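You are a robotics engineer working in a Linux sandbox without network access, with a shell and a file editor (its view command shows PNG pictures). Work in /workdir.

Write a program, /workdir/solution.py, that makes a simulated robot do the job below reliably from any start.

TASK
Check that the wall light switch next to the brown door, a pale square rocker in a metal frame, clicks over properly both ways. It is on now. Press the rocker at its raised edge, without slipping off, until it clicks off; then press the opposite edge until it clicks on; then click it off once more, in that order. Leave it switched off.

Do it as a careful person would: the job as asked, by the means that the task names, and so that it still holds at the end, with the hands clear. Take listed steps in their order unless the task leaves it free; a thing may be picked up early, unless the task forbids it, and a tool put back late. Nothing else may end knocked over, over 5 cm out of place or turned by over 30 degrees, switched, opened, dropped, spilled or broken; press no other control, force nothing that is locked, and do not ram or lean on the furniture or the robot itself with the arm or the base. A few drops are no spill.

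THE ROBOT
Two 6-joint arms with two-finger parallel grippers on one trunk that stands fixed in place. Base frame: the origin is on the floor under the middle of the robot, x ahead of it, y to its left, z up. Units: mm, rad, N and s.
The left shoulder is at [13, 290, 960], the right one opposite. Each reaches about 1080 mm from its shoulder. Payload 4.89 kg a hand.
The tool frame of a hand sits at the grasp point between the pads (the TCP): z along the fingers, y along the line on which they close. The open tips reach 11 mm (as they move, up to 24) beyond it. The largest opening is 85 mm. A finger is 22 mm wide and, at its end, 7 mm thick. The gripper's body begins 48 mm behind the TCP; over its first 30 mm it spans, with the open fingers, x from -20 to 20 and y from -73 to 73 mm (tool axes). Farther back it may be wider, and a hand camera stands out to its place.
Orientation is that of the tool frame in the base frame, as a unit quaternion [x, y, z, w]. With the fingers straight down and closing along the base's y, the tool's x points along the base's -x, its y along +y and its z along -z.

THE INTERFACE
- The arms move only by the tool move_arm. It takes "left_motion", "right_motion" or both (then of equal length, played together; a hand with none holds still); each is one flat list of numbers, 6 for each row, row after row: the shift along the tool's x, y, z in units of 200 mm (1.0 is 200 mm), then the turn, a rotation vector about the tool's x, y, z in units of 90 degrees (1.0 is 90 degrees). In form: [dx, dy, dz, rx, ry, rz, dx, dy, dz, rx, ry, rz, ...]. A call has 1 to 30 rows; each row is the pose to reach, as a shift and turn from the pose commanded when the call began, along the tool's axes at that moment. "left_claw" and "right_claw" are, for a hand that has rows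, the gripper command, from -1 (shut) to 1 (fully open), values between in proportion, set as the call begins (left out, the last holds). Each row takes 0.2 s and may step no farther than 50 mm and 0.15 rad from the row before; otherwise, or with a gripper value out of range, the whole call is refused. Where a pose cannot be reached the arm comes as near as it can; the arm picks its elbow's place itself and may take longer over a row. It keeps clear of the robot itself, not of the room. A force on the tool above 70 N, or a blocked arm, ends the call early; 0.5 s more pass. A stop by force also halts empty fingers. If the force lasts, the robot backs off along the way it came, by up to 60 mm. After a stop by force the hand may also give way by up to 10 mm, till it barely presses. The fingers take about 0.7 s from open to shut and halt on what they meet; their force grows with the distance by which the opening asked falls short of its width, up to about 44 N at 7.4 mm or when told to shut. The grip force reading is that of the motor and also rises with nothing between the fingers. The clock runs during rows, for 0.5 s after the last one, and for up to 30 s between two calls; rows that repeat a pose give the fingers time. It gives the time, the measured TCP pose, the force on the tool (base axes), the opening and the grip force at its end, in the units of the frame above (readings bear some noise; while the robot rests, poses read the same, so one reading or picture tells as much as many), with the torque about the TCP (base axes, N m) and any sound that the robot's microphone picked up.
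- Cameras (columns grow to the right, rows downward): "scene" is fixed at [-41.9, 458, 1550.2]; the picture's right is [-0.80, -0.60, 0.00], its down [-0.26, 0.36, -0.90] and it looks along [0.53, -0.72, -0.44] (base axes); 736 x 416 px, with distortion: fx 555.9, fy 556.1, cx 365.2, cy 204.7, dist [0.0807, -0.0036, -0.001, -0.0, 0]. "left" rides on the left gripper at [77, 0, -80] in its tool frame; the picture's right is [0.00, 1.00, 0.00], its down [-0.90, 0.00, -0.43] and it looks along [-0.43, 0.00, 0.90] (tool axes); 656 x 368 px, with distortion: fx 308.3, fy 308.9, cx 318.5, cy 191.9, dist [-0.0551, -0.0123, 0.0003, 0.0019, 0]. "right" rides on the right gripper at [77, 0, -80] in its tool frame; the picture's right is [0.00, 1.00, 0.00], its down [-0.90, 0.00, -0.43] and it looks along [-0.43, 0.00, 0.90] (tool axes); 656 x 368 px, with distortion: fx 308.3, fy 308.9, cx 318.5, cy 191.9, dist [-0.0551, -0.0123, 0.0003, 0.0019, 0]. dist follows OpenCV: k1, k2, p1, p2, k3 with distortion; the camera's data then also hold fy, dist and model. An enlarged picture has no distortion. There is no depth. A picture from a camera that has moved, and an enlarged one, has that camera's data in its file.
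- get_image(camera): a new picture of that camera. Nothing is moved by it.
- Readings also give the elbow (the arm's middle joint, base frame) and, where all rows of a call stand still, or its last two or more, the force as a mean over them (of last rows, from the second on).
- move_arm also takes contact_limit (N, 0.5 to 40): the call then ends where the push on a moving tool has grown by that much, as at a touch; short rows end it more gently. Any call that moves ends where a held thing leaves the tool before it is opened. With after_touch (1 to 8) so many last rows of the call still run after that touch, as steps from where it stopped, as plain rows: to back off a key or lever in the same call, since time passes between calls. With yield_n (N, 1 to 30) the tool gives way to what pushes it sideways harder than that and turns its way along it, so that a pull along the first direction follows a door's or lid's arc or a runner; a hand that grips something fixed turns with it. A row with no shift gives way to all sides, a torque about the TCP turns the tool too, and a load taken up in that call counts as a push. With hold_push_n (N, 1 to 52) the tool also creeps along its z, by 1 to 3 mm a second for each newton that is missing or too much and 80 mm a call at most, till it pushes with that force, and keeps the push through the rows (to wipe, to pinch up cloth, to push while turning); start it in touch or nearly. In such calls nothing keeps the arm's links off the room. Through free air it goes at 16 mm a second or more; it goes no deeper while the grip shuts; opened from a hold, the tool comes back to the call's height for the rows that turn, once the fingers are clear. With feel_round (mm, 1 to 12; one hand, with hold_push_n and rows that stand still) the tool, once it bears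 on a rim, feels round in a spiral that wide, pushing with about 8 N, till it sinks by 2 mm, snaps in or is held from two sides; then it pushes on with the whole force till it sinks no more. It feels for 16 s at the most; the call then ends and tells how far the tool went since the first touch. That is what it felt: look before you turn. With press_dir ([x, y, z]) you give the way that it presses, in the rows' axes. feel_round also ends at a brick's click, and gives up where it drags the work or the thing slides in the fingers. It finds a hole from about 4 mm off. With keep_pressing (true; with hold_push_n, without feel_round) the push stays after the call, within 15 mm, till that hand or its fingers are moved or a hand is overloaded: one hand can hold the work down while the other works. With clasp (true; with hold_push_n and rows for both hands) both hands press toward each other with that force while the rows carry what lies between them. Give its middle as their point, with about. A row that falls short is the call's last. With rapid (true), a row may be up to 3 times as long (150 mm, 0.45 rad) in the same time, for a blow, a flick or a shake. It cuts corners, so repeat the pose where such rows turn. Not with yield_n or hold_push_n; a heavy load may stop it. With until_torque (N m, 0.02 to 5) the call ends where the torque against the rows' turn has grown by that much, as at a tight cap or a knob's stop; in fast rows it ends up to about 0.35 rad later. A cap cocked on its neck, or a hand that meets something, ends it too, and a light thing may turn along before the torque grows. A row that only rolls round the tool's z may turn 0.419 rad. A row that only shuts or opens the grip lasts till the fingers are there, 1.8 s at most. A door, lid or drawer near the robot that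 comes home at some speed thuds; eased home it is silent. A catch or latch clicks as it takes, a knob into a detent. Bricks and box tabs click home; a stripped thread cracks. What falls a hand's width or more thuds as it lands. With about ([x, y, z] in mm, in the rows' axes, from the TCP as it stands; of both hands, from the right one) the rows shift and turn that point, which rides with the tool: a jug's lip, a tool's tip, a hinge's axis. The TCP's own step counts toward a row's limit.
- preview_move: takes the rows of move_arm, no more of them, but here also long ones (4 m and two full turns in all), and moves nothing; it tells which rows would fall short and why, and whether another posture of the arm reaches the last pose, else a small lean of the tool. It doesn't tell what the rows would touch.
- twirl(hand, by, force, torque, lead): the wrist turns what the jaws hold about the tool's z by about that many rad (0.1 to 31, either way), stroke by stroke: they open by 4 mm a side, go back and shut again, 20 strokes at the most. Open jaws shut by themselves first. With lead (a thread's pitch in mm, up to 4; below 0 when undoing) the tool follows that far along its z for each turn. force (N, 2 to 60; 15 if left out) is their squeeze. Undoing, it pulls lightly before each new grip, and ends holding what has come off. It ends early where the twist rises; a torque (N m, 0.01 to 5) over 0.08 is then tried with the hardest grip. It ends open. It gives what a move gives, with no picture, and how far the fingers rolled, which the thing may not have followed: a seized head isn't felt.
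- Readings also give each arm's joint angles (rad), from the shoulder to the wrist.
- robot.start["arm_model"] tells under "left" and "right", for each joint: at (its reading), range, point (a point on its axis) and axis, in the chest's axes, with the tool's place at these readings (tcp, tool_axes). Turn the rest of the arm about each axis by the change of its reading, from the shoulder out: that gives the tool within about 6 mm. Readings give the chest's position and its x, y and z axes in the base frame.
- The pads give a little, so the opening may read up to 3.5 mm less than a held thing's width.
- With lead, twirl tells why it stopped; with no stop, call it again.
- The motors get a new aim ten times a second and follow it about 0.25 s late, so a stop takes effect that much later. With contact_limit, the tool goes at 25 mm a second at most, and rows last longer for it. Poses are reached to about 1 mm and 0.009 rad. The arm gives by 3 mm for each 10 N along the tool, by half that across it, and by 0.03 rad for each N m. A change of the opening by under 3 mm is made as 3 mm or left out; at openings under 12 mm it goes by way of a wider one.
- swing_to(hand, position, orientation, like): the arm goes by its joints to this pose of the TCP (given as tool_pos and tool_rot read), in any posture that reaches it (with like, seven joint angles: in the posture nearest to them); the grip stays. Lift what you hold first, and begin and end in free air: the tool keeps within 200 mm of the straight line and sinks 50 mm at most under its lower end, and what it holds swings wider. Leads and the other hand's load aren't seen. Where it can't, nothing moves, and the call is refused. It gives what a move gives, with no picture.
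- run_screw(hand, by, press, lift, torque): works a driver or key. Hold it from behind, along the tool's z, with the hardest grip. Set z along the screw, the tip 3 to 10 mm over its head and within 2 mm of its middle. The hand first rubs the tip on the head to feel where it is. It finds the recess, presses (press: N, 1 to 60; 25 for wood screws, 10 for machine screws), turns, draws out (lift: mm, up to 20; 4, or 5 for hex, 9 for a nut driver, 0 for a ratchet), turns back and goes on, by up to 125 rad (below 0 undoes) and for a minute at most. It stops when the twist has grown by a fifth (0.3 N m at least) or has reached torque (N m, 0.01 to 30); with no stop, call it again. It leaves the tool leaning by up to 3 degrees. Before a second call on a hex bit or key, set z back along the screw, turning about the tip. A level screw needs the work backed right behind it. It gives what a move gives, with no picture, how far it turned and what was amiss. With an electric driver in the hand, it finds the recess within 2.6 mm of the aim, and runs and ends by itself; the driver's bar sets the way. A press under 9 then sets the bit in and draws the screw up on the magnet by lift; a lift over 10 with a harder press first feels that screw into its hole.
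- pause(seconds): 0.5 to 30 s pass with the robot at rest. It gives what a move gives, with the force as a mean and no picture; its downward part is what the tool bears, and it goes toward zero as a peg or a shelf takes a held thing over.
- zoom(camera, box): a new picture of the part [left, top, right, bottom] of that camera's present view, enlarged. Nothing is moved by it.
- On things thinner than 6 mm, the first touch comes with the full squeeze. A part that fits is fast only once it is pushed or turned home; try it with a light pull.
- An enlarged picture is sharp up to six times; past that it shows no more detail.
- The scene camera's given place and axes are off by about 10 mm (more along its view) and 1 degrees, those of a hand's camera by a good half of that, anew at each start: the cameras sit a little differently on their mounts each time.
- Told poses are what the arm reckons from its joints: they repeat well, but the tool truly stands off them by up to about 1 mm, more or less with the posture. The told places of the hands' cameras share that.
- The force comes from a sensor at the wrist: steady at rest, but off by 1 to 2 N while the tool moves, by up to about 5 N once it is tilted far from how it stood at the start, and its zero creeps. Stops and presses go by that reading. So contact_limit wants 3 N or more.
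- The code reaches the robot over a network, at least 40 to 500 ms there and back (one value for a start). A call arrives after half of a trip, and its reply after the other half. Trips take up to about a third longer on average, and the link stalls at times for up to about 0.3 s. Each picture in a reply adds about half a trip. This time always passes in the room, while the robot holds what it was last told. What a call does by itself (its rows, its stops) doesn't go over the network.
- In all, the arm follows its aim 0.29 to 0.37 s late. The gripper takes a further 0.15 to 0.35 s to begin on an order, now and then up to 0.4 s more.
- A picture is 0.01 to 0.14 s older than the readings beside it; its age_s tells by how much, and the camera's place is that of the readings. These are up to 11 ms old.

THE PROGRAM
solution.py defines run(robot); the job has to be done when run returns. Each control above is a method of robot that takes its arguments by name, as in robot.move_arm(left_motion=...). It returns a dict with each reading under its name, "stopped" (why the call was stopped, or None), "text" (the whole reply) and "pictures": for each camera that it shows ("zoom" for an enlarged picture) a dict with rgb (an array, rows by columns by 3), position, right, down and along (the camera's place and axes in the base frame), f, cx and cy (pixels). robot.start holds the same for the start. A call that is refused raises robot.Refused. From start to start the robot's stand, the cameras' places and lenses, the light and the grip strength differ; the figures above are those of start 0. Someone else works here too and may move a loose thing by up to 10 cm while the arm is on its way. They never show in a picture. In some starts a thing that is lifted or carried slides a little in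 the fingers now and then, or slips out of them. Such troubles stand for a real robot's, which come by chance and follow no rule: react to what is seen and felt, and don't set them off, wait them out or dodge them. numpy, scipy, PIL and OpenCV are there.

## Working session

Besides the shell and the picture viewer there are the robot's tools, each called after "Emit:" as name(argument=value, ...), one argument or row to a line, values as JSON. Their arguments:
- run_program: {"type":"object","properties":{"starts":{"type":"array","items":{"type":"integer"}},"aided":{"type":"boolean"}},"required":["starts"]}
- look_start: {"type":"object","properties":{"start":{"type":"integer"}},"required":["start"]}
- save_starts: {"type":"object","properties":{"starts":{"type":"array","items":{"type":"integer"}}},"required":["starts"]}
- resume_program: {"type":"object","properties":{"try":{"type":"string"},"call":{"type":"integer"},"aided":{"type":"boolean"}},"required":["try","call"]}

Start 0 reads:
t: 0.0
left_tool_pos: [347.5, 172.2, 1336.2]
left_tool_rot: [0.002, 1.0, 0.0, 0.0]
left_force: [0.0, 0.0, 0.0]
left_wrist_torque: [0.0, 0.0, 0.0]
left_finger_gap: 85.1
left_grasp_force: 0.1
left_joint angles: [0.351, -0.194, 0.0, 1.225, 1.033, 1.573, 0.347]
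left_elbow: [-18.9, 441.0, 1377.1]
right_tool_pos: [354.6, -158.2, 1248.8]
right_tool_rot: [0.001, 1.0, 0.002, -0.001]
right_force: [0.0, 0.0, 0.0]
right_wrist_torque: [0.0, 0.0, 0.0]
right_finger_gap: 85.1
right_grasp_force: 0.1
right_joint angles: [0.377, -0.246, 0.0, 1.51, 1.264, 1.567, 0.379]
right_elbow: [-38.9, -452.0, 1372.1]
chest position: [-0.0, -0.1, 960.0]
chest axes: [[1.0, 0.0, 0.0], [0.0, 1.0, 0.0], [0.0, 0.0, 1.0]]
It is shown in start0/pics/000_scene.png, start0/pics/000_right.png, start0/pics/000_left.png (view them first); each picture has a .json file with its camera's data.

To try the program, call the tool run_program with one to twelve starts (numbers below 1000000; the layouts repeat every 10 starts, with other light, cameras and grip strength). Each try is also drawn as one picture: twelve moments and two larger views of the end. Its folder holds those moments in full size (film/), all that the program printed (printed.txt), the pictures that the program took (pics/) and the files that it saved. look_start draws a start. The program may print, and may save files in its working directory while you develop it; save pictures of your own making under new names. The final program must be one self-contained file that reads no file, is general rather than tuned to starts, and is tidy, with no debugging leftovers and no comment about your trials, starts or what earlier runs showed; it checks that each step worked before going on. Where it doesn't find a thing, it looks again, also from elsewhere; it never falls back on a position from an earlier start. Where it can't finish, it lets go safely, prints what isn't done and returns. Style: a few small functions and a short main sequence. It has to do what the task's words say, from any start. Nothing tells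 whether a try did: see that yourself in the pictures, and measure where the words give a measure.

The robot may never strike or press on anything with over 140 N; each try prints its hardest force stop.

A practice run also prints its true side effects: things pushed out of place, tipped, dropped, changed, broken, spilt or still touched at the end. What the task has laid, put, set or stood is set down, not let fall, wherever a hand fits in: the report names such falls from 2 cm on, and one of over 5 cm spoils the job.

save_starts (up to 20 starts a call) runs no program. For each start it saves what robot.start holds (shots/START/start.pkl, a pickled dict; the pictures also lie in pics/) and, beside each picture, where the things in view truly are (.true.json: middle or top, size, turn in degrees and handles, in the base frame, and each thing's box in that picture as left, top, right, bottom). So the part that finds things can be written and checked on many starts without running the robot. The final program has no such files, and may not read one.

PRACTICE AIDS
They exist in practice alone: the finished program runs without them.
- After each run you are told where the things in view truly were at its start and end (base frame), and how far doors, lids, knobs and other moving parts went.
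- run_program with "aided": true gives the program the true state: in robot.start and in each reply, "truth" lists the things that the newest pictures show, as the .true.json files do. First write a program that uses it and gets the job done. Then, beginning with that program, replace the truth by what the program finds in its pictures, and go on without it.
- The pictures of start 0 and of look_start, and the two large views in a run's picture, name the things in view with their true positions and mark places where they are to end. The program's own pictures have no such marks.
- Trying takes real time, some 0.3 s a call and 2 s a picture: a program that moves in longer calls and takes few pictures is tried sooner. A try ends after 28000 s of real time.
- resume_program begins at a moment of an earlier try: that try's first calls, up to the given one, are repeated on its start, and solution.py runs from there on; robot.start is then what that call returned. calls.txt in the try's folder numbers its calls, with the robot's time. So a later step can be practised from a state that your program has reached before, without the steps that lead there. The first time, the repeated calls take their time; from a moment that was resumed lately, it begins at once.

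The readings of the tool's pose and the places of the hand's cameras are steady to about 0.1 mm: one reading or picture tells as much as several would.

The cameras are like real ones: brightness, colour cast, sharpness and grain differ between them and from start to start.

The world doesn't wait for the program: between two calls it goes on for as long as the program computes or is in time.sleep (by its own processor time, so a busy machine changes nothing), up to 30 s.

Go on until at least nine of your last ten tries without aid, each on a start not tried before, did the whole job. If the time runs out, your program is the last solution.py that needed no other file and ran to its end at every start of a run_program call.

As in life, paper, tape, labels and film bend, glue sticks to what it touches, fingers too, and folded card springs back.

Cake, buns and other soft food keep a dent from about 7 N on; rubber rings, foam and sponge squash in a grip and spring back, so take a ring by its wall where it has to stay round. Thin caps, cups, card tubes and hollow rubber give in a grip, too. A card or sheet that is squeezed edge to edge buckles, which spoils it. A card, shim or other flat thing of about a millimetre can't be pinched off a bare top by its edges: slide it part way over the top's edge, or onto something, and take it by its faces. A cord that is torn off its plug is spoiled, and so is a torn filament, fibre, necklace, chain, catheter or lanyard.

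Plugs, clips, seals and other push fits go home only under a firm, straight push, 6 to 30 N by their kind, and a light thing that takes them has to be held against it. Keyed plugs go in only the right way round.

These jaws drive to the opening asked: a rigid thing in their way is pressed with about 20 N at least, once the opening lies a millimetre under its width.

```bash
cd /workdir; ls -laR . | head -50; cat start0/pics/*.json
```

```text
.:
total 16
drwxr-xr-x  4 agent agent 4096 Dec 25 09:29 .
drwxr-xr-x 22 root  root  4096 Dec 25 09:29 ..
drwxr-xr-x  2 agent agent 4096 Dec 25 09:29 pics
drwxr-xr-x  3 agent agent 4096 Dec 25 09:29 start0

./pics:
total 8
drwxr-xr-x 2 agent agent 4096 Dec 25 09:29 .
drwxr-xr-x 4 agent agent 4096 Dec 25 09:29 ..

./start0:
total 12
drwxr-xr-x 3 agent agent 4096 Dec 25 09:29 .
drwxr-xr-x 4 agent agent 4096 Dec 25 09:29 ..
drwxr-xr-x 2 agent agent 4096 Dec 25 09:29 pics

./start0/pics:
total 824
drwxr-xr-x 2 agent agent   4096 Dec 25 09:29 .
drwxr-xr-x 3 agent agent   4096 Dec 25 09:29 ..
-rw-r--r-- 1 agent agent    274 Jan  1  1970 000_left.json
-rw-r--r-- 1 agent agent 262106 Jan  1  1970 000_left.png
-rw-r--r-- 1 agent agent    272 Jan  1  1970 000_right.json
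-rw-r--r-- 1 agent agent 255553 Jan  1  1970 000_right.png
-rw-r--r-- 1 agent agent    273 Jan  1  1970 000_scene.json
-rw-r--r-- 1 agent agent 301944 Jan  1  1970 000_scene.png
{"position": [271.3, 173.0, 1416.2], "right": [0.0035, 1.0, -0.0004], "down": [0.9018, -0.0031, 0.4322], "along": [0.4322, -0.0019, -0.9018], "f": 308.3, "cx": 318.5, "cy": 191.9, "fy": 308.9, "dist": [-0.0551, -0.0123, 0.0003, 0.0019, 0], "model": "radial", "age_s": 0.022}{"position": [277.3, -158.5, 1329.3], "right": [0.0012, 1.0, 0.002], "down": [0.9027, -0.0019, 0.4305], "along": [0.4305, 0.0013, -0.9027], "f": 308.3, "cx": 318.5, "cy": 191.9, "fy": 308.9, "dist": [-0.0551, -0.0123, 0.0003, 0.0019, 0], "model": "radial", "age_s": 0.046}{"position": [-41.9, 458.0, 1550.2], "right": [-0.8028, -0.5963, 0.0], "down": [-0.2649, 0.3566, -0.8959], "along": [0.5342, -0.7192, -0.4442], "f": 555.9, "cx": 365.2, "cy": 204.7, "fy": 556.1, "dist": [0.0807, -0.0036, -0.001, -0.0, 0], "model": "radial", "age_s": 0.073}
```

View /workdir/start0/pics/000_scene.png

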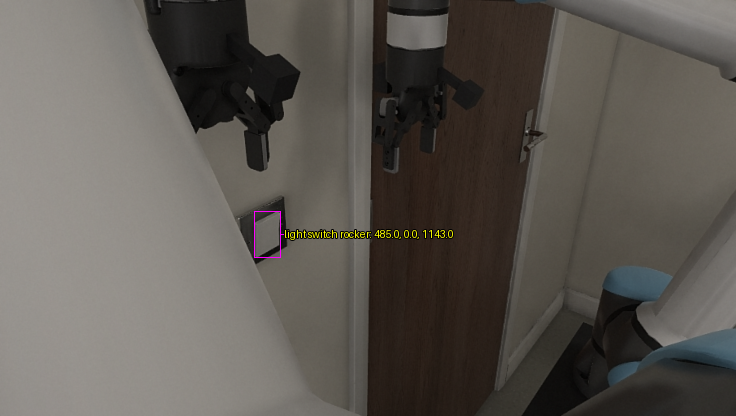

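View /workdir/start0/pics/000_right.png

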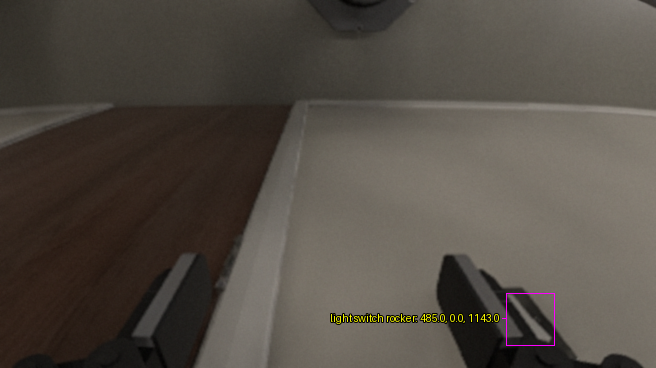

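View /workdir/start0/pics/000_left.png

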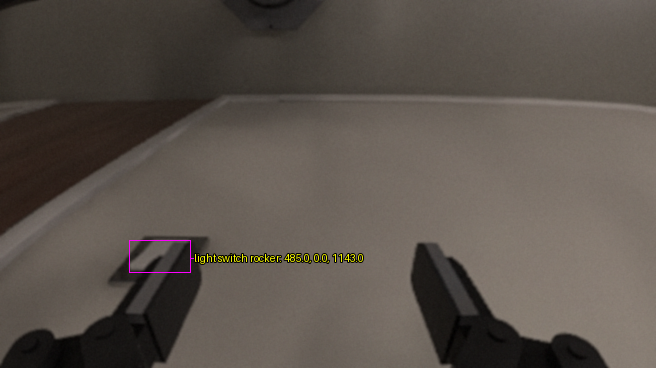

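Emit:
save_starts(
  starts=[0,1,2,3,4,5,6,7,8,9,10,11,12,13,14,15,16,17,18,19],
)

```text
shots/0: start.pkl, pics/000_scene.true.json, pics/000_right.true.json, pics/000_left.true.json
shots/1: start.pkl, pics/000_scene.true.json, pics/000_right.true.json, pics/000_left.true.json
shots/2: start.pkl, pics/000_scene.true.json, pics/000_right.true.json, pics/000_left.true.json
shots/3: start.pkl, pics/000_scene.true.json, pics/000_right.true.json, pics/000_left.true.json
shots/4: start.pkl, pics/000_scene.true.json, pics/000_right.true.json, pics/000_left.true.json
shots/5: start.pkl, pics/000_scene.true.json, pics/000_right.true.json, pics/000_left.true.json
shots/6: start.pkl, pics/000_scene.true.json, pics/000_right.true.json, pics/000_left.true.json
shots/7: start.pkl, pics/000_scene.true.json, pics/000_right.true.json, pics/000_left.true.json
shots/8: start.pkl, pics/000_scene.true.json, pics/000_right.true.json, pics/000_left.true.json
shots/9: start.pkl, pics/000_scene.true.json, pics/000_right.true.json, pics/000_left.true.json
shots/10: start.pkl, pics/000_scene.true.json, pics/000_right.true.json, pics/000_left.true.json
shots/11: start.pkl, pics/000_scene.true.json, pics/000_right.true.json, pics/000_left.true.json
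shots/12: start.pkl, pics/000_scene.true.json, pics/000_right.true.json, pics/000_left.true.json
shots/13: start.pkl, pics/000_scene.true.json, pics/000_right.true.json, pics/000_left.true.json
shots/14: start.pkl, pics/000_scene.true.json, pics/000_right.true.json, pics/000_left.true.json
shots/15: start.pkl, pics/000_scene.true.json, pics/000_right.true.json, pics/000_left.true.json
shots/16: start.pkl, pics/000_scene.true.json, pics/000_right.true.json, pics/000_left.true.json
shots/17: start.pkl, pics/000_scene.true.json, pics/000_right.true.json, pics/000_left.true.json
shots/18: start.pkl, pics/000_scene.true.json, pics/000_right.true.json, pics/000_left.true.json
shots/19: start.pkl, pics/000_scene.true.json, pics/000_right.true.json, pics/000_left.true.json
```

```bash
cd /workdir; ls shots/0 shots/0/pics; cat shots/0/pics/000_scene.true.json; echo; python3 -c "
import pickle,json,numpy as np
np.set_printoptions(suppress=True,precision=3,linewidth=200)
s=pickle.load(open('shots/0/start.pkl','rb'))
for k,v in s.items():
    if k=='pictures':
        for c,p in v.items(): print(c,{a:(b if a!='rgb' else b.shape) for a,b in p.items()})
    else: print(k,':',v)
for i in range(20):
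    s=pickle.load(open(f'shots/{i}/start.pkl','rb'))
    print(i,s['left_tool_pos'],s['right_tool_pos'],s['chest position'],s['pictures']['scene']['position'],s['pictures']['scene']['along'])
    for c in ['scene','left','right']:
        print('   ',c,open(f'shots/{i}/pics/000_{c}.true.json').read().replace('\n',''))
"
python3 -c "
from PIL import Image
import pickle
for cam in ['scene','left','right']:
  for b in (0,10):
    ims=[Image.fromarray(pickle.load(open(f'/workdir/shots/{i}/start.pkl','rb'))['pictures'][cam]['rgb']) for i in range(b,b+10)]
    W,H=640,360
    m=Image.new('RGB',(W*3,H*4))
    for k,im in enumerate(ims): m.paste(im.resize((W,H)),((k%3)*W,(k//3)*H))
    m.save(f'/tmp/m_{cam}_{b}.png')
"
```

```text
shots/0:
pics
start.pkl

shots/0/pics:
000_left.json
000_left.png
000_left.true.json
000_right.json
000_right.png
000_right.true.json
000_scene.json
000_scene.png
000_scene.true.json
{"time_s": 0.0, "things": [{"name": "light switch rocker", "centre": [485.0, 0.0, 1143.0], "handles": [[485.0, 0.0, 1123.0]], "moves": "turns", "axis": [0.0, -1.0, 0.0], "pivot": [486.0, 0.0, 1143.0], "now": 7.0, "shut_open": [-7.0, 7.0], "box": [254, 211, 280, 257]}]}
stopped : None
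text : t: 0.0
left_tool_pos: [347.5, 172.2, 1336.2]
left_tool_rot: [0.002, 1.0, 0.0, 0.0]
left_force: [0.0, 0.0, 0.0]
left_wrist_torque: [0.0, 0.0, 0.0]
left_finger_gap: 85.1
left_grasp_force: 0.1
left_joint angles: [0.351, -0.194, 0.0, 1.225, 1.033, 1.573, 0.347]
left_elbow: [-18.9, 441.0, 1377.1]
right_tool_pos: [354.6, -158.2, 1248.8]
right_tool_rot: [0.001, 1.0, 0.002, -0.001]
right_force: [0.0, 0.0, 0.0]
right_wrist_torque: [0.0, 0.0, 0.0]
right_finger_gap: 85.1
right_grasp_force: 0.1
right_joint angles: [0.377, -0.246, 0.0, 1.51, 1.264, 1.567, 0.379]
right_elbow: [-38.9, -452.0, 1372.1]
chest position: [-0.0, -0.1, 960.0]
chest axes: [[1.0, 0.0, 0.0], [0.0, 1.0, 0.0], [0.0, 0.0, 1.0]]
t : 0.0
left_tool_pos : [347.5, 172.2, 1336.2]
left_tool_rot : [0.002, 1.0, 0.0, 0.0]
left_force : [0.0, 0.0, 0.0]
left_wrist_torque : [0.0, 0.0, 0.0]
left_finger_gap : 85.1
left_grasp_force : 0.1
left_joint angles : [0.351, -0.194, 0.0, 1.225, 1.033, 1.573, 0.347]
left_elbow : [-18.9, 441.0, 1377.1]
right_tool_pos : [354.6, -158.2, 1248.8]
right_tool_rot : [0.001, 1.0, 0.002, -0.001]
right_force : [0.0, 0.0, 0.0]
right_wrist_torque : [0.0, 0.0, 0.0]
right_finger_gap : 85.1
right_grasp_force : 0.1
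right_joint angles : [0.377, -0.246, 0.0, 1.51, 1.264, 1.567, 0.379]
right_elbow : [-38.9, -452.0, 1372.1]
chest position : [-0.0, -0.1, 960.0]
chest axes : [[1.0, 0.0, 0.0], [0.0, 1.0, 0.0], [0.0, 0.0, 1.0]]
scene {'position': array([ -41.9,  458. , 1550.2]), 'right': array([-0.803, -0.596,  0.   ]), 'down': array([-0.265,  0.357, -0.896]), 'along': array([ 0.534, -0.719, -0.444]), 'f': 555.9, 'cx': 365.2, 'cy': 204.7, 'fy': 556.1, 'dist': array([ 0.081, -0.004, -0.001, -0.   ,  0.   ]), 'model': 'radial', 'age_s': 0.073, 'rgb': (416, 736, 3)}
right {'position': array([ 277.3, -158.5, 1329.3]), 'right': array([0.001, 1.   , 0.002]), 'down': array([ 0.903, -0.002,  0.43 ]), 'along': array([ 0.43 ,  0.001, -0.903]), 'f': 308.3, 'cx': 318.5, 'cy': 191.9, 'fy': 308.9, 'dist': array([-0.055, -0.012,  0.   ,  0.002,  0.   ]), 'model': 'radial', 'age_s': 0.046, 'rgb': (368, 656, 3)}
left {'position': array([ 271.3,  173. , 1416.2]), 'right': array([ 0.004,  1.   , -0.   ]), 'down': array([ 0.902, -0.003,  0.432]), 'along': array([ 0.432, -0.002, -0.902]), 'f': 308.3, 'cx': 318.5, 'cy': 191.9, 'fy': 308.9, 'dist': array([-0.055, -0.012,  0.   ,  0.002,  0.   ]), 'model': 'radial', 'age_s': 0.022, 'rgb': (368, 656, 3)}
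arm_model : {'left': {'at': [0.35116, -0.19303, 0.0, 1.2254, 1.03289, 1.57167, 0.3475], 'range': [[-2.96706, 2.96706], [-1.65806, 1.95477], [0.0, 0.0], [0.03491, 2.86234], [-1.15192, 4.76475], [-2.96706, 2.96706], [-3.05433, 3.05433]], 'point': [[60.0, 420.0, 0.0], [12.5, 290.4, 0.0], [12.5, 290.4, 0.0], [-18.9, 441.5, 417.1], [297.1, 325.7, 618.1], [253.4, 206.4, 618.1], [347.3, 172.1, 518.2]], 'axis': [[0.0, 0.0, -1.0], [0.344, 0.939, 0.0], [0.0, 0.0, 0.0], [0.344, 0.939, 0.0], [-0.344, -0.939, 0.0], [0.939, -0.344, 0.0006], [-0.0008, -0.0007, 1.0]], 'slides': [False, False, False, False, False, False, False], 'tcp': [347.5, 172.2, 376.1], 'tool_axes': [[-1.0, 0.0037, -0.0008], [0.0037, 1.0, 0.0007], [0.0008, 0.0007, -1.0]]}, 'right': {'at': [0.37751, -0.24557, 0.0, 1.50901, 1.26344, 1.56765, 0.37926], 'range': [[-2.96706, 2.96706], [-1.65806, 1.95477], [0.0, 0.0], [0.03491, 2.86234], [-1.15192, 4.76475], [-2.96706, 2.96706], [-3.05433, 3.05433]], 'point': [[60.0, -420.0, 0.0], [9.1, -291.7, 0.0], [9.1, -291.7, 0.0], [-38.6, -451.6, 412.2], [308.7, -313.8, 530.9], [261.9, -195.8, 530.9], [354.7, -158.6, 430.9]], 'axis': [[0.0, 0.0, 1.0], [-0.3687, 0.9296, 0.0], [0.0, 0.0, 0.0], [-0.3687, 0.9296, 0.0], [0.3687, -0.9296, 0.0], [-0.9296, -0.3687, 0.0], [-0.0011, 0.0029, -1.0]], 'slides': [False, False, False, False, False, False, False], 'tcp': [354.5, -158.2, 288.8], 'tool_axes': [[-1.0, 0.0017, 0.0011], [0.0017, 1.0, 0.0029], [-0.0011, 0.0029, -1.0]]}}
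0 [347.5, 172.2, 1336.2] [354.6, -158.2, 1248.8] [-0.0, -0.1, 960.0] [ -41.9  458.  1550.2] [ 0.534 -0.719 -0.444]
    scene {"time_s": 0.0, "things": [{"name": "light switch rocker", "centre": [485.0, 0.0, 1143.0], "handles": [[485.0, 0.0, 1123.0]], "moves": "turns", "axis": [0.0, -1.0, 0.0], "pivot": [486.0, 0.0, 1143.0], "now": 7.0, "shut_open": [-7.0, 7.0], "box": [254, 211, 280, 257]}]}
    left {"time_s": 0.0, "things": [{"name": "light switch rocker", "centre": [485.0, 0.0, 1143.0], "handles": [[485.0, 0.0, 1123.0]], "moves": "turns", "axis": [0.0, -1.0, 0.0], "pivot": [486.0, 0.0, 1143.0], "now": 7.0, "shut_open": [-7.0, 7.0], "box": [129, 240, 190, 272]}]}
    right {"time_s": 0.0, "things": [{"name": "light switch rocker", "centre": [485.0, 0.0, 1143.0], "handles": [[485.0, 0.0, 1123.0]], "moves": "turns", "axis": [0.0, -1.0, 0.0], "pivot": [486.0, 0.0, 1143.0], "now": 7.0, "shut_open": [-7.0, 7.0], "box": [506, 293, 554, 345]}]}
1 [348.5, 171.3, 1340.2] [356.6, -152.2, 1286.1] [-0.2, -0.0, 960.0] [  25.  -420.8 1594.6] [ 0.489  0.711 -0.505]
    scene {"time_s": 0.0, "things": [{"name": "light switch rocker", "centre": [535.0, 0.0, 1143.0], "handles": [[535.0, 0.0, 1123.0]], "moves": "turns", "axis": [0.0, -1.0, 0.0], "pivot": [536.0, 0.0, 1143.0], "now": 7.0, "shut_open": [-7.0, 7.0], "box": [485, 230, 512, 276]}]}
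    left {"time_s": 0.0, "things": [{"name": "light switch rocker", "centre": [535.0, 0.0, 1143.0], "handles": [[535.0, 0.0, 1123.0]], "moves": "turns", "axis": [0.0, -1.0, 0.0], "pivot": [536.0, 0.0, 1143.0], "now": 7.0, "shut_open": [-7.0, 7.0]}]}
    right {"time_s": 0.0, "things": [{"name": "light switch rocker", "centre": [535.0, 0.0, 1143.0], "handles": [[535.0, 0.0, 1123.0]], "moves": "turns", "axis": [0.0, -1.0, 0.0], "pivot": [536.0, 0.0, 1143.0], "now": 7.0, "shut_open": [-7.0, 7.0]}]}
2 [354.6, 157.2, 1324.5] [377.2, -90.6, 1267.6] [0.1, -0.0, 959.9] [   7.2 -394.3 1579.6] [ 0.51   0.711 -0.484]
    scene {"time_s": 0.0, "things": [{"name": "light switch rocker", "centre": [535.0, 50.0, 1143.0], "handles": [[535.0, 50.0, 1123.0]], "moves": "turns", "axis": [0.0, -1.0, 0.0], "pivot": [536.0, 50.0, 1143.0], "now": 7.0, "shut_open": [-7.0, 7.0], "box": [470, 215, 496, 261]}]}
    left {"time_s": 0.0, "things": [{"name": "light switch rocker", "centre": [535.0, 50.0, 1143.0], "handles": [[535.0, 50.0, 1123.0]], "moves": "turns", "axis": [0.0, -1.0, 0.0], "pivot": [536.0, 50.0, 1143.0], "now": 7.0, "shut_open": [-7.0, 7.0], "box": [208, 288, 247, 325]}]}
    right {"time_s": 0.0, "things": [{"name": "light switch rocker", "centre": [535.0, 50.0, 1143.0], "handles": [[535.0, 50.0, 1123.0]], "moves": "turns", "axis": [0.0, -1.0, 0.0], "pivot": [536.0, 50.0, 1143.0], "now": 7.0, "shut_open": [-7.0, 7.0]}]}
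3 [434.1, 189.8, 1266.3] [358.5, -148.4, 1272.8] [0.1, -0.0, 960.0] [ -40.8  353.  1688. ] [ 0.59  -0.525 -0.613]
    scene {"time_s": 0.0, "things": [{"name": "light switch rocker", "centre": [485.0, 0.0, 1143.0], "handles": [[485.0, 0.0, 1123.0]], "moves": "turns", "axis": [0.0, -1.0, 0.0], "pivot": [486.0, 0.0, 1143.0], "now": 7.0, "shut_open": [-7.0, 7.0], "box": [287, 213, 314, 255]}]}
    left {"time_s": 0.0, "things": [{"name": "light switch rocker", "centre": [485.0, 0.0, 1143.0], "handles": [[485.0, 0.0, 1123.0]], "moves": "turns", "axis": [0.0, -1.0, 0.0], "pivot": [486.0, 0.0, 1143.0], "now": 7.0, "shut_open": [-7.0, 7.0], "box": [25, 207, 124, 246]}]}
    right {"time_s": 0.0, "things": [{"name": "light switch rocker", "centre": [485.0, 0.0, 1143.0], "handles": [[485.0, 0.0, 1123.0]], "moves": "turns", "axis": [0.0, -1.0, 0.0], "pivot": [486.0, 0.0, 1143.0], "now": 7.0, "shut_open": [-7.0, 7.0], "box": [459, 275, 512, 318]}]}
4 [367.0, 126.9, 1315.2] [450.7, -148.1, 1226.9] [-0.1, -0.2, 960.1] [ 400.2  634.7 1997.4] [ 0.072 -0.646 -0.76 ]
    scene {"time_s": 0.0, "things": [{"name": "light switch rocker", "centre": [535.0, 0.0, 1143.0], "handles": [[535.0, 0.0, 1123.0]], "moves": "turns", "axis": [0.0, -1.0, 0.0], "pivot": [536.0, 0.0, 1143.0], "now": 7.0, "shut_open": [-7.0, 7.0], "box": [321, 238, 330, 274]}]}
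    left {"time_s": 0.0, "things": [{"name": "light switch rocker", "centre": [535.0, 0.0, 1143.0], "handles": [[535.0, 0.0, 1123.0]], "moves": "turns", "axis": [0.0, -1.0, 0.0], "pivot": [536.0, 0.0, 1143.0], "now": 7.0, "shut_open": [-7.0, 7.0], "box": [192, 280, 227, 319]}]}
    right {"time_s": 0.0, "things": [{"name": "light switch rocker", "centre": [535.0, 0.0, 1143.0], "handles": [[535.0, 0.0, 1123.0]], "moves": "turns", "axis": [0.0, -1.0, 0.0], "pivot": [536.0, 0.0, 1143.0], "now": 7.0, "shut_open": [-7.0, 7.0], "box": [481, 276, 593, 343]}]}
5 [402.3, 251.3, 1291.5] [374.6, -102.6, 1262.2] [0.1, -0.0, 960.1] [   5.6  415.  1667. ] [ 0.572 -0.574 -0.586]
    scene {"time_s": 0.0, "things": [{"name": "light switch rocker", "centre": [535.0, 50.0, 1143.0], "handles": [[535.0, 50.0, 1123.0]], "moves": "turns", "axis": [0.0, -1.0, 0.0], "pivot": [536.0, 50.0, 1143.0], "now": 7.0, "shut_open": [-7.0, 7.0], "box": [268, 229, 295, 272]}]}
    left {"time_s": 0.0, "things": [{"name": "light switch rocker", "centre": [535.0, 50.0, 1143.0], "handles": [[535.0, 50.0, 1123.0]], "moves": "turns", "axis": [0.0, -1.0, 0.0], "pivot": [536.0, 50.0, 1143.0], "now": 7.0, "shut_open": [-7.0, 7.0], "box": [68, 259, 144, 301]}]}
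    right {"time_s": 0.0, "things": [{"name": "light switch rocker", "centre": [535.0, 50.0, 1143.0], "handles": [[535.0, 50.0, 1123.0]], "moves": "turns", "axis": [0.0, -1.0, 0.0], "pivot": [536.0, 50.0, 1143.0], "now": 7.0, "shut_open": [-7.0, 7.0], "box": [457, 311, 490, 365]}]}
6 [434.5, 190.6, 1263.5] [354.3, -158.0, 1226.7] [-0.1, -0.2, 960.0] [  15.9  353.1 1727.3] [ 0.501 -0.537 -0.679]
    scene {"time_s": 0.0, "things": [{"name": "light switch rocker", "centre": [485.0, 0.0, 1143.0], "handles": [[485.0, 0.0, 1123.0]], "moves": "turns", "axis": [0.0, -1.0, 0.0], "pivot": [486.0, 0.0, 1143.0], "now": 7.0, "shut_open": [-7.0, 7.0], "box": [308, 198, 333, 238]}]}
    left {"time_s": 0.0, "things": [{"name": "light switch rocker", "centre": [485.0, 0.0, 1143.0], "handles": [[485.0, 0.0, 1123.0]], "moves": "turns", "axis": [0.0, -1.0, 0.0], "pivot": [486.0, 0.0, 1143.0], "now": 7.0, "shut_open": [-7.0, 7.0], "box": [17, 211, 116, 252]}]}
    right {"time_s": 0.0, "things": [{"name": "light switch rocker", "centre": [485.0, 0.0, 1143.0], "handles": [[485.0, 0.0, 1123.0]], "moves": "turns", "axis": [0.0, -1.0, 0.0], "pivot": [486.0, 0.0, 1143.0], "now": 7.0, "shut_open": [-7.0, 7.0], "box": [485, 309, 539, 346]}]}
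7 [451.6, 146.0, 1226.7] [352.6, -161.2, 1294.6] [-0.0, -0.0, 960.0] [  48.8 -418.1 1636.7] [ 0.429  0.674 -0.602]
    scene {"time_s": 0.0, "things": [{"name": "light switch rocker", "centre": [535.0, 0.0, 1143.0], "handles": [[535.0, 0.0, 1123.0]], "moves": "turns", "axis": [0.0, -1.0, 0.0], "pivot": [536.0, 0.0, 1143.0], "now": 7.0, "shut_open": [-7.0, 7.0], "box": [489, 207, 515, 245]}]}
    left {"time_s": 0.0, "things": [{"name": "light switch rocker", "centre": [535.0, 0.0, 1143.0], "handles": [[535.0, 0.0, 1123.0]], "moves": "turns", "axis": [0.0, -1.0, 0.0], "pivot": [536.0, 0.0, 1143.0], "now": 7.0, "shut_open": [-7.0, 7.0], "box": [44, 267, 128, 329]}]}
    right {"time_s": 0.0, "things": [{"name": "light switch rocker", "centre": [535.0, 0.0, 1143.0], "handles": [[535.0, 0.0, 1123.0]], "moves": "turns", "axis": [0.0, -1.0, 0.0], "pivot": [536.0, 0.0, 1143.0], "now": 7.0, "shut_open": [-7.0, 7.0]}]}
8 [461.6, 318.1, 1268.2] [380.3, -76.8, 1226.7] [0.0, -0.0, 959.9] [ 105.   528.8 1702.9] [ 0.324 -0.721 -0.613]
    scene {"time_s": 0.0, "things": [{"name": "light switch rocker", "centre": [535.0, 50.0, 1143.0], "handles": [[535.0, 50.0, 1123.0]], "moves": "turns", "axis": [0.0, -1.0, 0.0], "pivot": [536.0, 50.0, 1143.0], "now": 7.0, "shut_open": [-7.0, 7.0], "box": [213, 224, 235, 270]}]}
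    left {"time_s": 0.0, "things": [{"name": "light switch rocker", "centre": [535.0, 50.0, 1143.0], "handles": [[535.0, 50.0, 1123.0]], "moves": "turns", "axis": [0.0, -1.0, 0.0], "pivot": [536.0, 50.0, 1143.0], "now": 7.0, "shut_open": [-7.0, 7.0], "box": [-24, 232, 62, 274]}]}
    right {"time_s": 0.0, "things": [{"name": "light switch rocker", "centre": [535.0, 50.0, 1143.0], "handles": [[535.0, 50.0, 1123.0]], "moves": "turns", "axis": [0.0, -1.0, 0.0], "pivot": [536.0, 50.0, 1143.0], "now": 7.0, "shut_open": [-7.0, 7.0]}]}
9 [347.7, 172.8, 1299.7] [365.4, -130.3, 1226.3] [-0.2, 0.1, 959.9] [ -12.   409.5 1652.1] [ 0.487 -0.647 -0.587]
    scene {"time_s": 0.0, "things": [{"name": "light switch rocker", "centre": [485.0, 0.0, 1143.0], "handles": [[485.0, 0.0, 1123.0]], "moves": "turns", "axis": [0.0, -1.0, 0.0], "pivot": [486.0, 0.0, 1143.0], "now": 7.0, "shut_open": [-7.0, 7.0], "box": [256, 227, 281, 262]}]}
    left {"time_s": 0.0, "things": [{"name": "light switch rocker", "centre": [485.0, 0.0, 1143.0], "handles": [[485.0, 0.0, 1123.0]], "moves": "turns", "axis": [0.0, -1.0, 0.0], "pivot": [486.0, 0.0, 1143.0], "now": 7.0, "shut_open": [-7.0, 7.0], "box": [115, 264, 179, 304]}]}
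    right {"time_s": 0.0, "things": [{"name": "light switch rocker", "centre": [485.0, 0.0, 1143.0], "handles": [[485.0, 0.0, 1123.0]], "moves": "turns", "axis": [0.0, -1.0, 0.0], "pivot": [486.0, 0.0, 1143.0], "now": 7.0, "shut_open": [-7.0, 7.0]}]}
10 [436.1, 188.0, 1266.2] [369.9, -116.6, 1325.0] [0.0, -0.1, 960.1] [  73.7 -288.6 1754.4] [ 0.38   0.527 -0.76 ]
    scene {"time_s": 0.0, "things": [{"name": "light switch rocker", "centre": [485.0, 0.0, 1143.0], "handles": [[485.0, 0.0, 1123.0]], "moves": "turns", "axis": [0.0, -1.0, 0.0], "pivot": [486.0, 0.0, 1143.0], "now": 7.0, "shut_open": [-7.0, 7.0], "box": [473, 245, 491, 264]}]}
    left {"time_s": 0.0, "things": [{"name": "light switch rocker", "centre": [485.0, 0.0, 1143.0], "handles": [[485.0, 0.0, 1123.0]], "moves": "turns", "axis": [0.0, -1.0, 0.0], "pivot": [486.0, 0.0, 1143.0], "now": 7.0, "shut_open": [-7.0, 7.0], "box": [42, 211, 137, 253]}]}
    right {"time_s": 0.0, "things": [{"name": "light switch rocker", "centre": [485.0, 0.0, 1143.0], "handles": [[485.0, 0.0, 1123.0]], "moves": "turns", "axis": [0.0, -1.0, 0.0], "pivot": [486.0, 0.0, 1143.0], "now": 7.0, "shut_open": [-7.0, 7.0], "box": [397, 233, 456, 266]}]}
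11 [448.7, 154.2, 1226.7] [417.1, -225.3, 1226.6] [0.0, -0.0, 959.9] [  91.1  268.9 1753.6] [ 0.409 -0.493 -0.768]
    scene {"time_s": 0.0, "things": [{"name": "light switch rocker", "centre": [535.0, 0.0, 1143.0], "handles": [[535.0, 0.0, 1123.0]], "moves": "turns", "axis": [0.0, -1.0, 0.0], "pivot": [536.0, 0.0, 1143.0], "now": 7.0, "shut_open": [-7.0, 7.0], "box": [243, 197, 272, 240]}]}
    left {"time_s": 0.0, "things": [{"name": "light switch rocker", "centre": [535.0, 0.0, 1143.0], "handles": [[535.0, 0.0, 1123.0]], "moves": "turns", "axis": [0.0, -1.0, 0.0], "pivot": [536.0, 0.0, 1143.0], "now": 7.0, "shut_open": [-7.0, 7.0], "box": [63, 260, 162, 317]}]}
    right {"time_s": 0.0, "things": [{"name": "light switch rocker", "centre": [535.0, 0.0, 1143.0], "handles": [[535.0, 0.0, 1123.0]], "moves": "turns", "axis": [0.0, -1.0, 0.0], "pivot": [536.0, 0.0, 1143.0], "now": 7.0, "shut_open": [-7.0, 7.0], "box": [546, 290, 645, 352]}]}
12 [412.7, 232.6, 1259.9] [364.9, -131.7, 1261.5] [0.0, 0.0, 960.1] [ 120.2   22.7 1842.3] [ 0.363  0.032 -0.931]
    scene {"time_s": 0.0, "things": [{"name": "light switch rocker", "centre": [535.0, 50.0, 1143.0], "handles": [[535.0, 50.0, 1123.0]], "moves": "turns", "axis": [0.0, -1.0, 0.0], "pivot": [536.0, 50.0, 1143.0], "now": 7.0, "shut_open": [-7.0, 7.0], "box": [368, 97, 401, 119]}]}
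    left {"time_s": 0.0, "things": [{"name": "light switch rocker", "centre": [535.0, 50.0, 1143.0], "handles": [[535.0, 50.0, 1123.0]], "moves": "turns", "axis": [0.0, -1.0, 0.0], "pivot": [536.0, 50.0, 1143.0], "now": 7.0, "shut_open": [-7.0, 7.0], "box": [64, 276, 143, 326]}]}
    right {"time_s": 0.0, "things": [{"name": "light switch rocker", "centre": [535.0, 50.0, 1143.0], "handles": [[535.0, 50.0, 1123.0]], "moves": "turns", "axis": [0.0, -1.0, 0.0], "pivot": [536.0, 50.0, 1143.0], "now": 7.0, "shut_open": [-7.0, 7.0], "box": [506, 313, 535, 342]}]}
13 [351.0, 165.6, 1329.1] [370.4, -115.9, 1313.9] [-0.2, -0.1, 959.8] [ 125.7 -339.9 1745.5] [ 0.267  0.628 -0.731]
    scene {"time_s": 0.0, "things": [{"name": "light switch rocker", "centre": [485.0, 0.0, 1143.0], "handles": [[485.0, 0.0, 1123.0]], "moves": "turns", "axis": [0.0, -1.0, 0.0], "pivot": [486.0, 0.0, 1143.0], "now": 7.0, "shut_open": [-7.0, 7.0], "box": [496, 245, 523, 282]}]}
    left {"time_s": 0.0, "things": [{"name": "light switch rocker", "centre": [485.0, 0.0, 1143.0], "handles": [[485.0, 0.0, 1123.0]], "moves": "turns", "axis": [0.0, -1.0, 0.0], "pivot": [486.0, 0.0, 1143.0], "now": 7.0, "shut_open": [-7.0, 7.0], "box": [130, 250, 192, 284]}]}
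    right {"time_s": 0.0, "things": [{"name": "light switch rocker", "centre": [485.0, 0.0, 1143.0], "handles": [[485.0, 0.0, 1123.0]], "moves": "turns", "axis": [0.0, -1.0, 0.0], "pivot": [486.0, 0.0, 1143.0], "now": 7.0, "shut_open": [-7.0, 7.0], "box": [409, 237, 450, 272]}]}
14 [346.1, 175.3, 1339.9] [360.6, -143.3, 1309.2] [-0.1, -0.1, 959.9] [  26.1 -428.7 1577.8] [ 0.488  0.726 -0.484]
    scene {"time_s": 0.0, "things": [{"name": "light switch rocker", "centre": [535.0, 0.0, 1143.0], "handles": [[535.0, 0.0, 1123.0]], "moves": "turns", "axis": [0.0, -1.0, 0.0], "pivot": [536.0, 0.0, 1143.0], "now": 7.0, "shut_open": [-7.0, 7.0], "box": [496, 246, 524, 294]}]}
    left {"time_s": 0.0, "things": [{"name": "light switch rocker", "centre": [535.0, 0.0, 1143.0], "handles": [[535.0, 0.0, 1123.0]], "moves": "turns", "axis": [0.0, -1.0, 0.0], "pivot": [536.0, 0.0, 1143.0], "now": 7.0, "shut_open": [-7.0, 7.0]}]}
    right {"time_s": 0.0, "things": [{"name": "light switch rocker", "centre": [535.0, 0.0, 1143.0], "handles": [[535.0, 0.0, 1123.0]], "moves": "turns", "axis": [0.0, -1.0, 0.0], "pivot": [536.0, 0.0, 1143.0], "now": 7.0, "shut_open": [-7.0, 7.0], "box": [423, 282, 445, 321]}]}
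15 [432.2, 195.2, 1227.1] [371.6, -111.7, 1267.4] [-0.1, -0.2, 960.1] [ -19.   384.2 1642.4] [ 0.607 -0.56  -0.564]
    scene {"time_s": 0.0, "things": [{"name": "light switch rocker", "centre": [535.0, 50.0, 1143.0], "handles": [[535.0, 50.0, 1123.0]], "moves": "turns", "axis": [0.0, -1.0, 0.0], "pivot": [536.0, 50.0, 1143.0], "now": 7.0, "shut_open": [-7.0, 7.0], "box": [275, 224, 302, 266]}]}
    left {"time_s": 0.0, "things": [{"name": "light switch rocker", "centre": [535.0, 50.0, 1143.0], "handles": [[535.0, 50.0, 1123.0]], "moves": "turns", "axis": [0.0, -1.0, 0.0], "pivot": [536.0, 50.0, 1143.0], "now": 7.0, "shut_open": [-7.0, 7.0], "box": [81, 288, 157, 350]}]}
    right {"time_s": 0.0, "things": [{"name": "light switch rocker", "centre": [535.0, 50.0, 1143.0], "handles": [[535.0, 50.0, 1123.0]], "moves": "turns", "axis": [0.0, -1.0, 0.0], "pivot": [536.0, 50.0, 1143.0], "now": 7.0, "shut_open": [-7.0, 7.0], "box": [482, 312, 522, 362]}]}
16 [340.3, 186.0, 1345.6] [420.3, -219.1, 1267.9] [-0.1, -0.1, 960.1] [ -49.3 -418.5 1651.2] [ 0.588  0.601 -0.541]
    scene {"time_s": 0.0, "things": [{"name": "light switch rocker", "centre": [485.0, 0.0, 1143.0], "handles": [[485.0, 0.0, 1123.0]], "moves": "turns", "axis": [0.0, -1.0, 0.0], "pivot": [486.0, 0.0, 1143.0], "now": 7.0, "shut_open": [-7.0, 7.0], "box": [418, 219, 443, 261]}]}
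    left {"time_s": 0.0, "things": [{"name": "light switch rocker", "centre": [485.0, 0.0, 1143.0], "handles": [[485.0, 0.0, 1123.0]], "moves": "turns", "axis": [0.0, -1.0, 0.0], "pivot": [486.0, 0.0, 1143.0], "now": 7.0, "shut_open": [-7.0, 7.0], "box": [130, 246, 188, 278]}]}
    right {"time_s": 0.0, "things": [{"name": "light switch rocker", "centre": [485.0, 0.0, 1143.0], "handles": [[485.0, 0.0, 1123.0]], "moves": "turns", "axis": [0.0, -1.0, 0.0], "pivot": [486.0, 0.0, 1143.0], "now": 7.0, "shut_open": [-7.0, 7.0], "box": [546, 228, 645, 272]}]}
17 [351.4, 165.7, 1318.2] [357.9, -152.1, 1312.1] [0.2, 0.0, 959.9] [  41.3  423.2 1624.4] [ 0.455 -0.695 -0.557]
    scene {"time_s": 0.0, "things": [{"name": "light switch rocker", "centre": [535.0, 0.0, 1143.0], "handles": [[535.0, 0.0, 1123.0]], "moves": "turns", "axis": [0.0, -1.0, 0.0], "pivot": [536.0, 0.0, 1143.0], "now": 7.0, "shut_open": [-7.0, 7.0], "box": [224, 224, 251, 271]}]}
    left {"time_s": 0.0, "things": [{"name": "light switch rocker", "centre": [535.0, 0.0, 1143.0], "handles": [[535.0, 0.0, 1123.0]], "moves": "turns", "axis": [0.0, -1.0, 0.0], "pivot": [536.0, 0.0, 1143.0], "now": 7.0, "shut_open": [-7.0, 7.0]}]}
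    right {"time_s": 0.0, "things": [{"name": "light switch rocker", "centre": [535.0, 0.0, 1143.0], "handles": [[535.0, 0.0, 1123.0]], "moves": "turns", "axis": [0.0, -1.0, 0.0], "pivot": [536.0, 0.0, 1143.0], "now": 7.0, "shut_open": [-7.0, 7.0]}]}
18 [390.6, 269.0, 1287.0] [365.1, -129.3, 1320.7] [-0.2, 0.0, 960.1] [  78.1 -348.8 1657.1] [ 0.434  0.668 -0.604]
    scene {"time_s": 0.0, "things": [{"name": "light switch rocker", "centre": [534.0, 50.0, 1143.0], "handles": [[535.0, 50.0, 1123.0]], "moves": "turns", "axis": [0.0, -1.0, 0.0], "pivot": [536.0, 50.0, 1143.0], "now": 7.0, "shut_open": [-7.0, 7.0], "box": [481, 235, 502, 274]}]}
    left {"time_s": 0.0, "things": [{"name": "light switch rocker", "centre": [534.0, 50.0, 1143.0], "handles": [[535.0, 50.0, 1123.0]], "moves": "turns", "axis": [0.0, -1.0, 0.0], "pivot": [536.0, 50.0, 1143.0], "now": 7.0, "shut_open": [-7.0, 7.0], "box": [60, 270, 137, 314]}]}
    right {"time_s": 0.0, "things": [{"name": "light switch rocker", "centre": [534.0, 50.0, 1143.0], "handles": [[535.0, 50.0, 1123.0]], "moves": "turns", "axis": [0.0, -1.0, 0.0], "pivot": [536.0, 50.0, 1143.0], "now": 7.0, "shut_open": [-7.0, 7.0]}]}
19 [425.7, 210.6, 1227.1] [442.2, -171.3, 1254.9] [-0.1, 0.1, 960.0] [ -85.6 -396.2 1604.1] [ 0.639  0.591 -0.492]
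    scene {"time_s": 0.0, "things": [{"name": "light switch rocker", "centre": [485.0, 0.0, 1143.0], "handles": [[485.0, 0.0, 1123.0]], "moves": "turns", "axis": [0.0, -1.0, 0.0], "pivot": [486.0, 0.0, 1143.0], "now": 7.0, "shut_open": [-7.0, 7.0], "box": [421, 226, 448, 268]}]}
    left {"time_s": 0.0, "things": [{"name": "light switch rocker", "centre": [485.0, 0.0, 1143.0], "handles": [[485.0, 0.0, 1123.0]], "moves": "turns", "axis": [0.0, -1.0, 0.0], "pivot": [486.0, 0.0, 1143.0], "now": 7.0, "shut_open": [-7.0, 7.0], "box": [-23, 239, 84, 296]}]}
    right {"time_s": 0.0, "things": [{"name": "light switch rocker", "centre": [485.0, 0.0, 1143.0], "handles": [[485.0, 0.0, 1123.0]], "moves": "turns", "axis": [0.0, -1.0, 0.0], "pivot": [486.0, 0.0, 1143.0], "now": 7.0, "shut_open": [-7.0, 7.0], "box": [495, 206, 597, 245]}]}
```

View /tmp/m_scene_0.png

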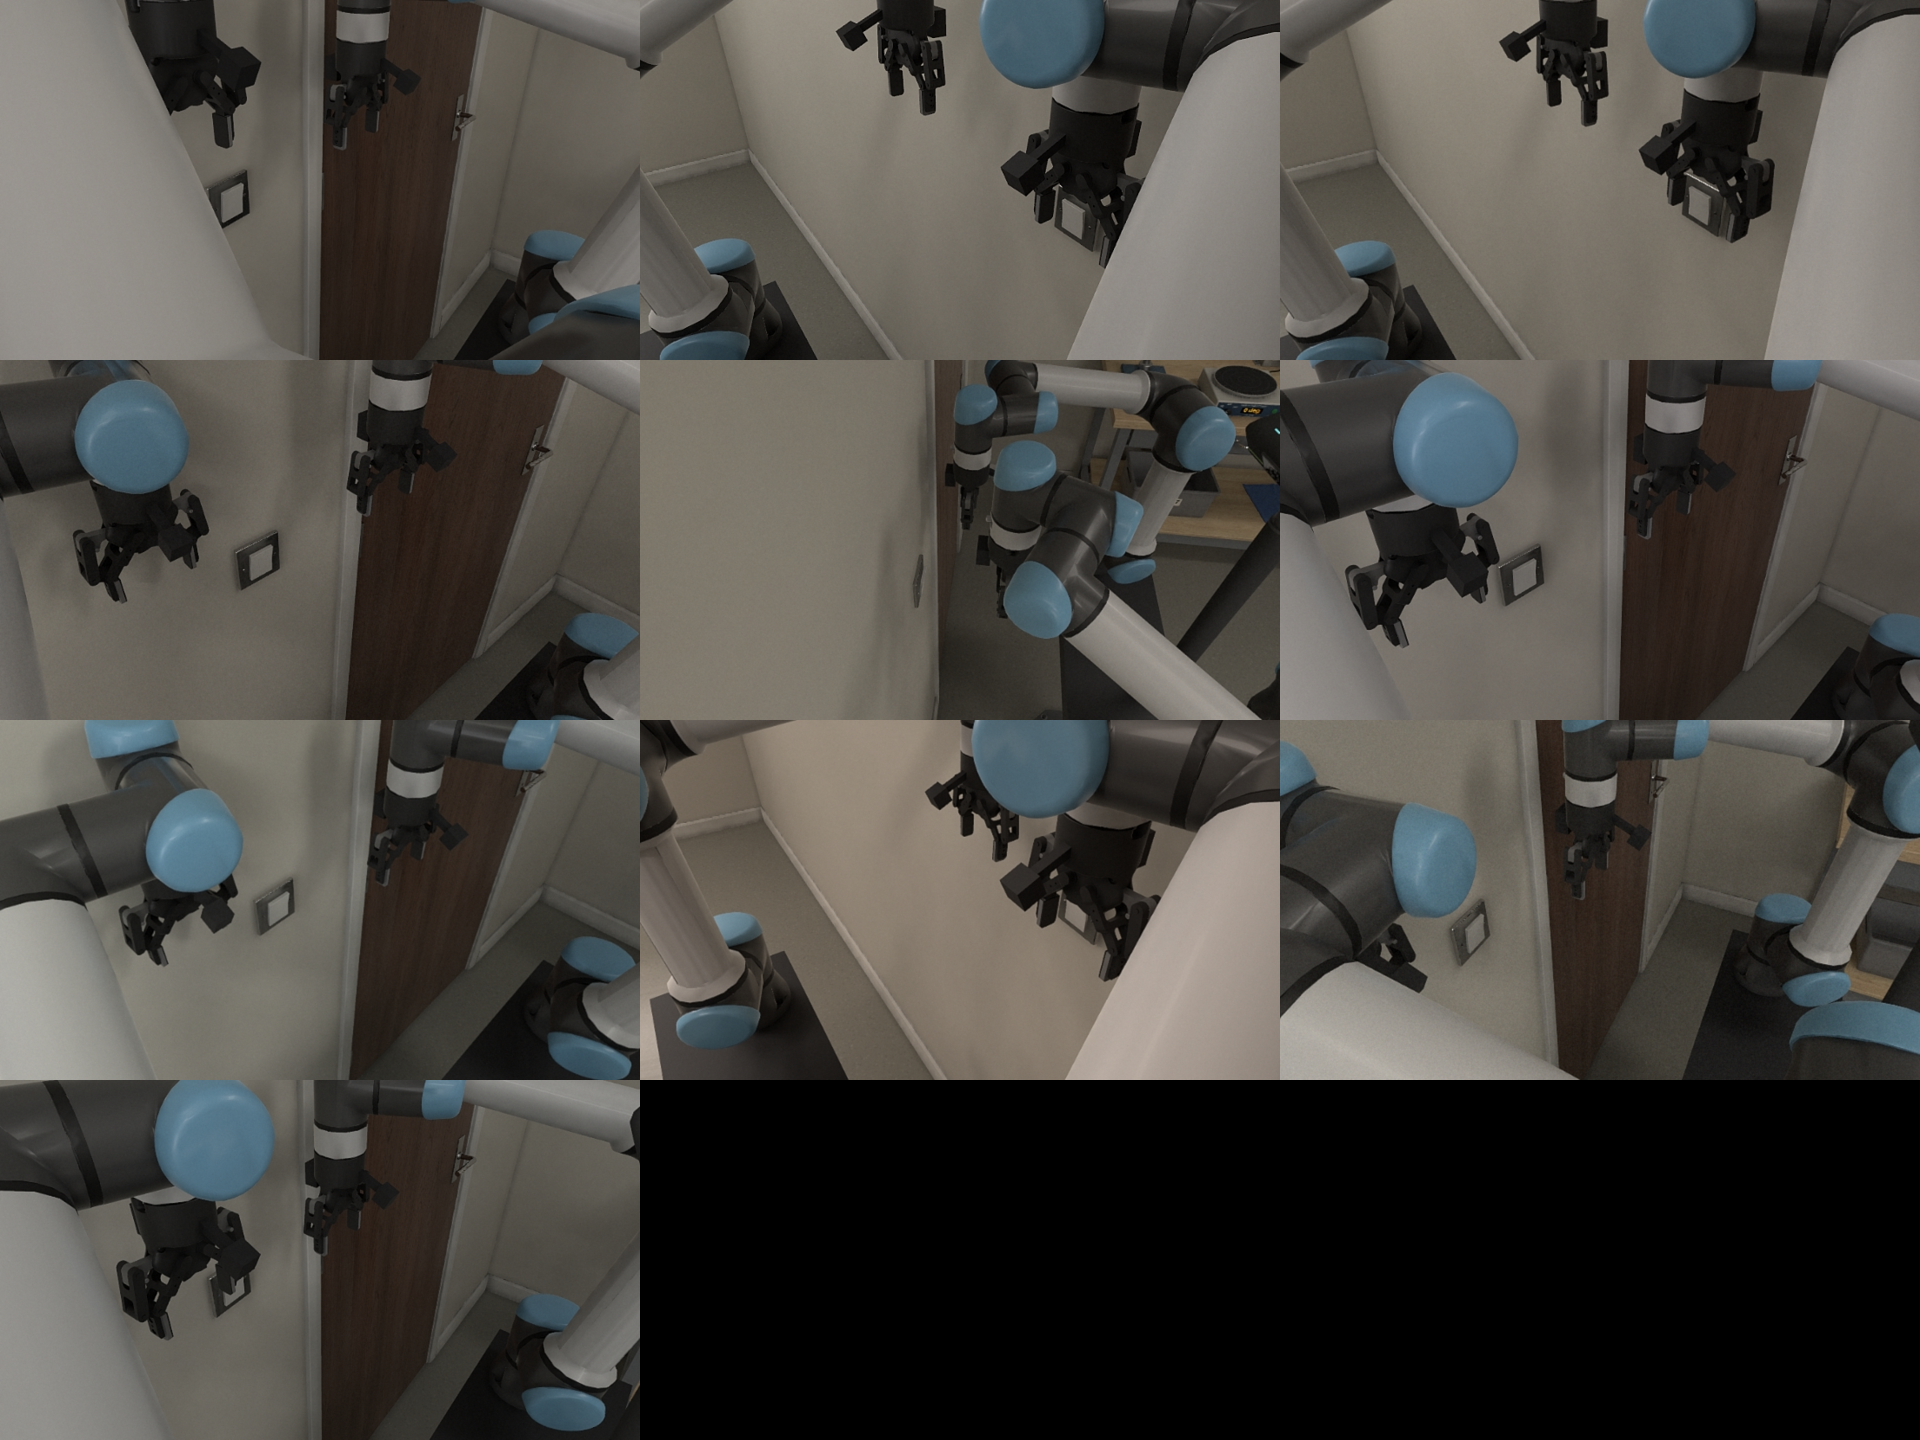

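```bash
cd /workdir; cat > solution.py <<'E'
import numpy as np
from scipy.spatial.transform import Rotation as Rot

def rows_to(p0,R0,p1,R1,n=None):
    d=R0.T@(p1-p0); rv=Rot.from_matrix(R0.T@R1).as_rotvec()
    n=n or int(max(1,np.ceil(np.linalg.norm(d)/40),np.ceil(np.linalg.norm(rv)/0.12)))
    return [float(v) for k in range(1,n+1) for v in np.r_[d*k/n/200,rv*k/n/(np.pi/2)]]

def run(robot):
    s=robot.start
    for hand in ('left','right'):
        p0=np.array(s[hand+'_tool_pos']);R0=Rot.from_quat(s[hand+'_tool_rot']).as_matrix()
        for pitch in (45,65,90):
          R1=Rot.from_euler('y',-pitch,degrees=True).as_matrix()@np.diag([-1.,1,-1])
          for p1 in ([330,0,1143],[400,0,1143],[470,0,1143]):
            r=robot.preview_move(**{hand+'_motion':rows_to(p0,R0,np.array(p1,float),R1)})
            print(hand,pitch,p1,r['text'])
    print(r.keys())
    r=robot.pause(seconds=0.5); print(r['text'], r.keys())
E
```

```text
(no output)
```

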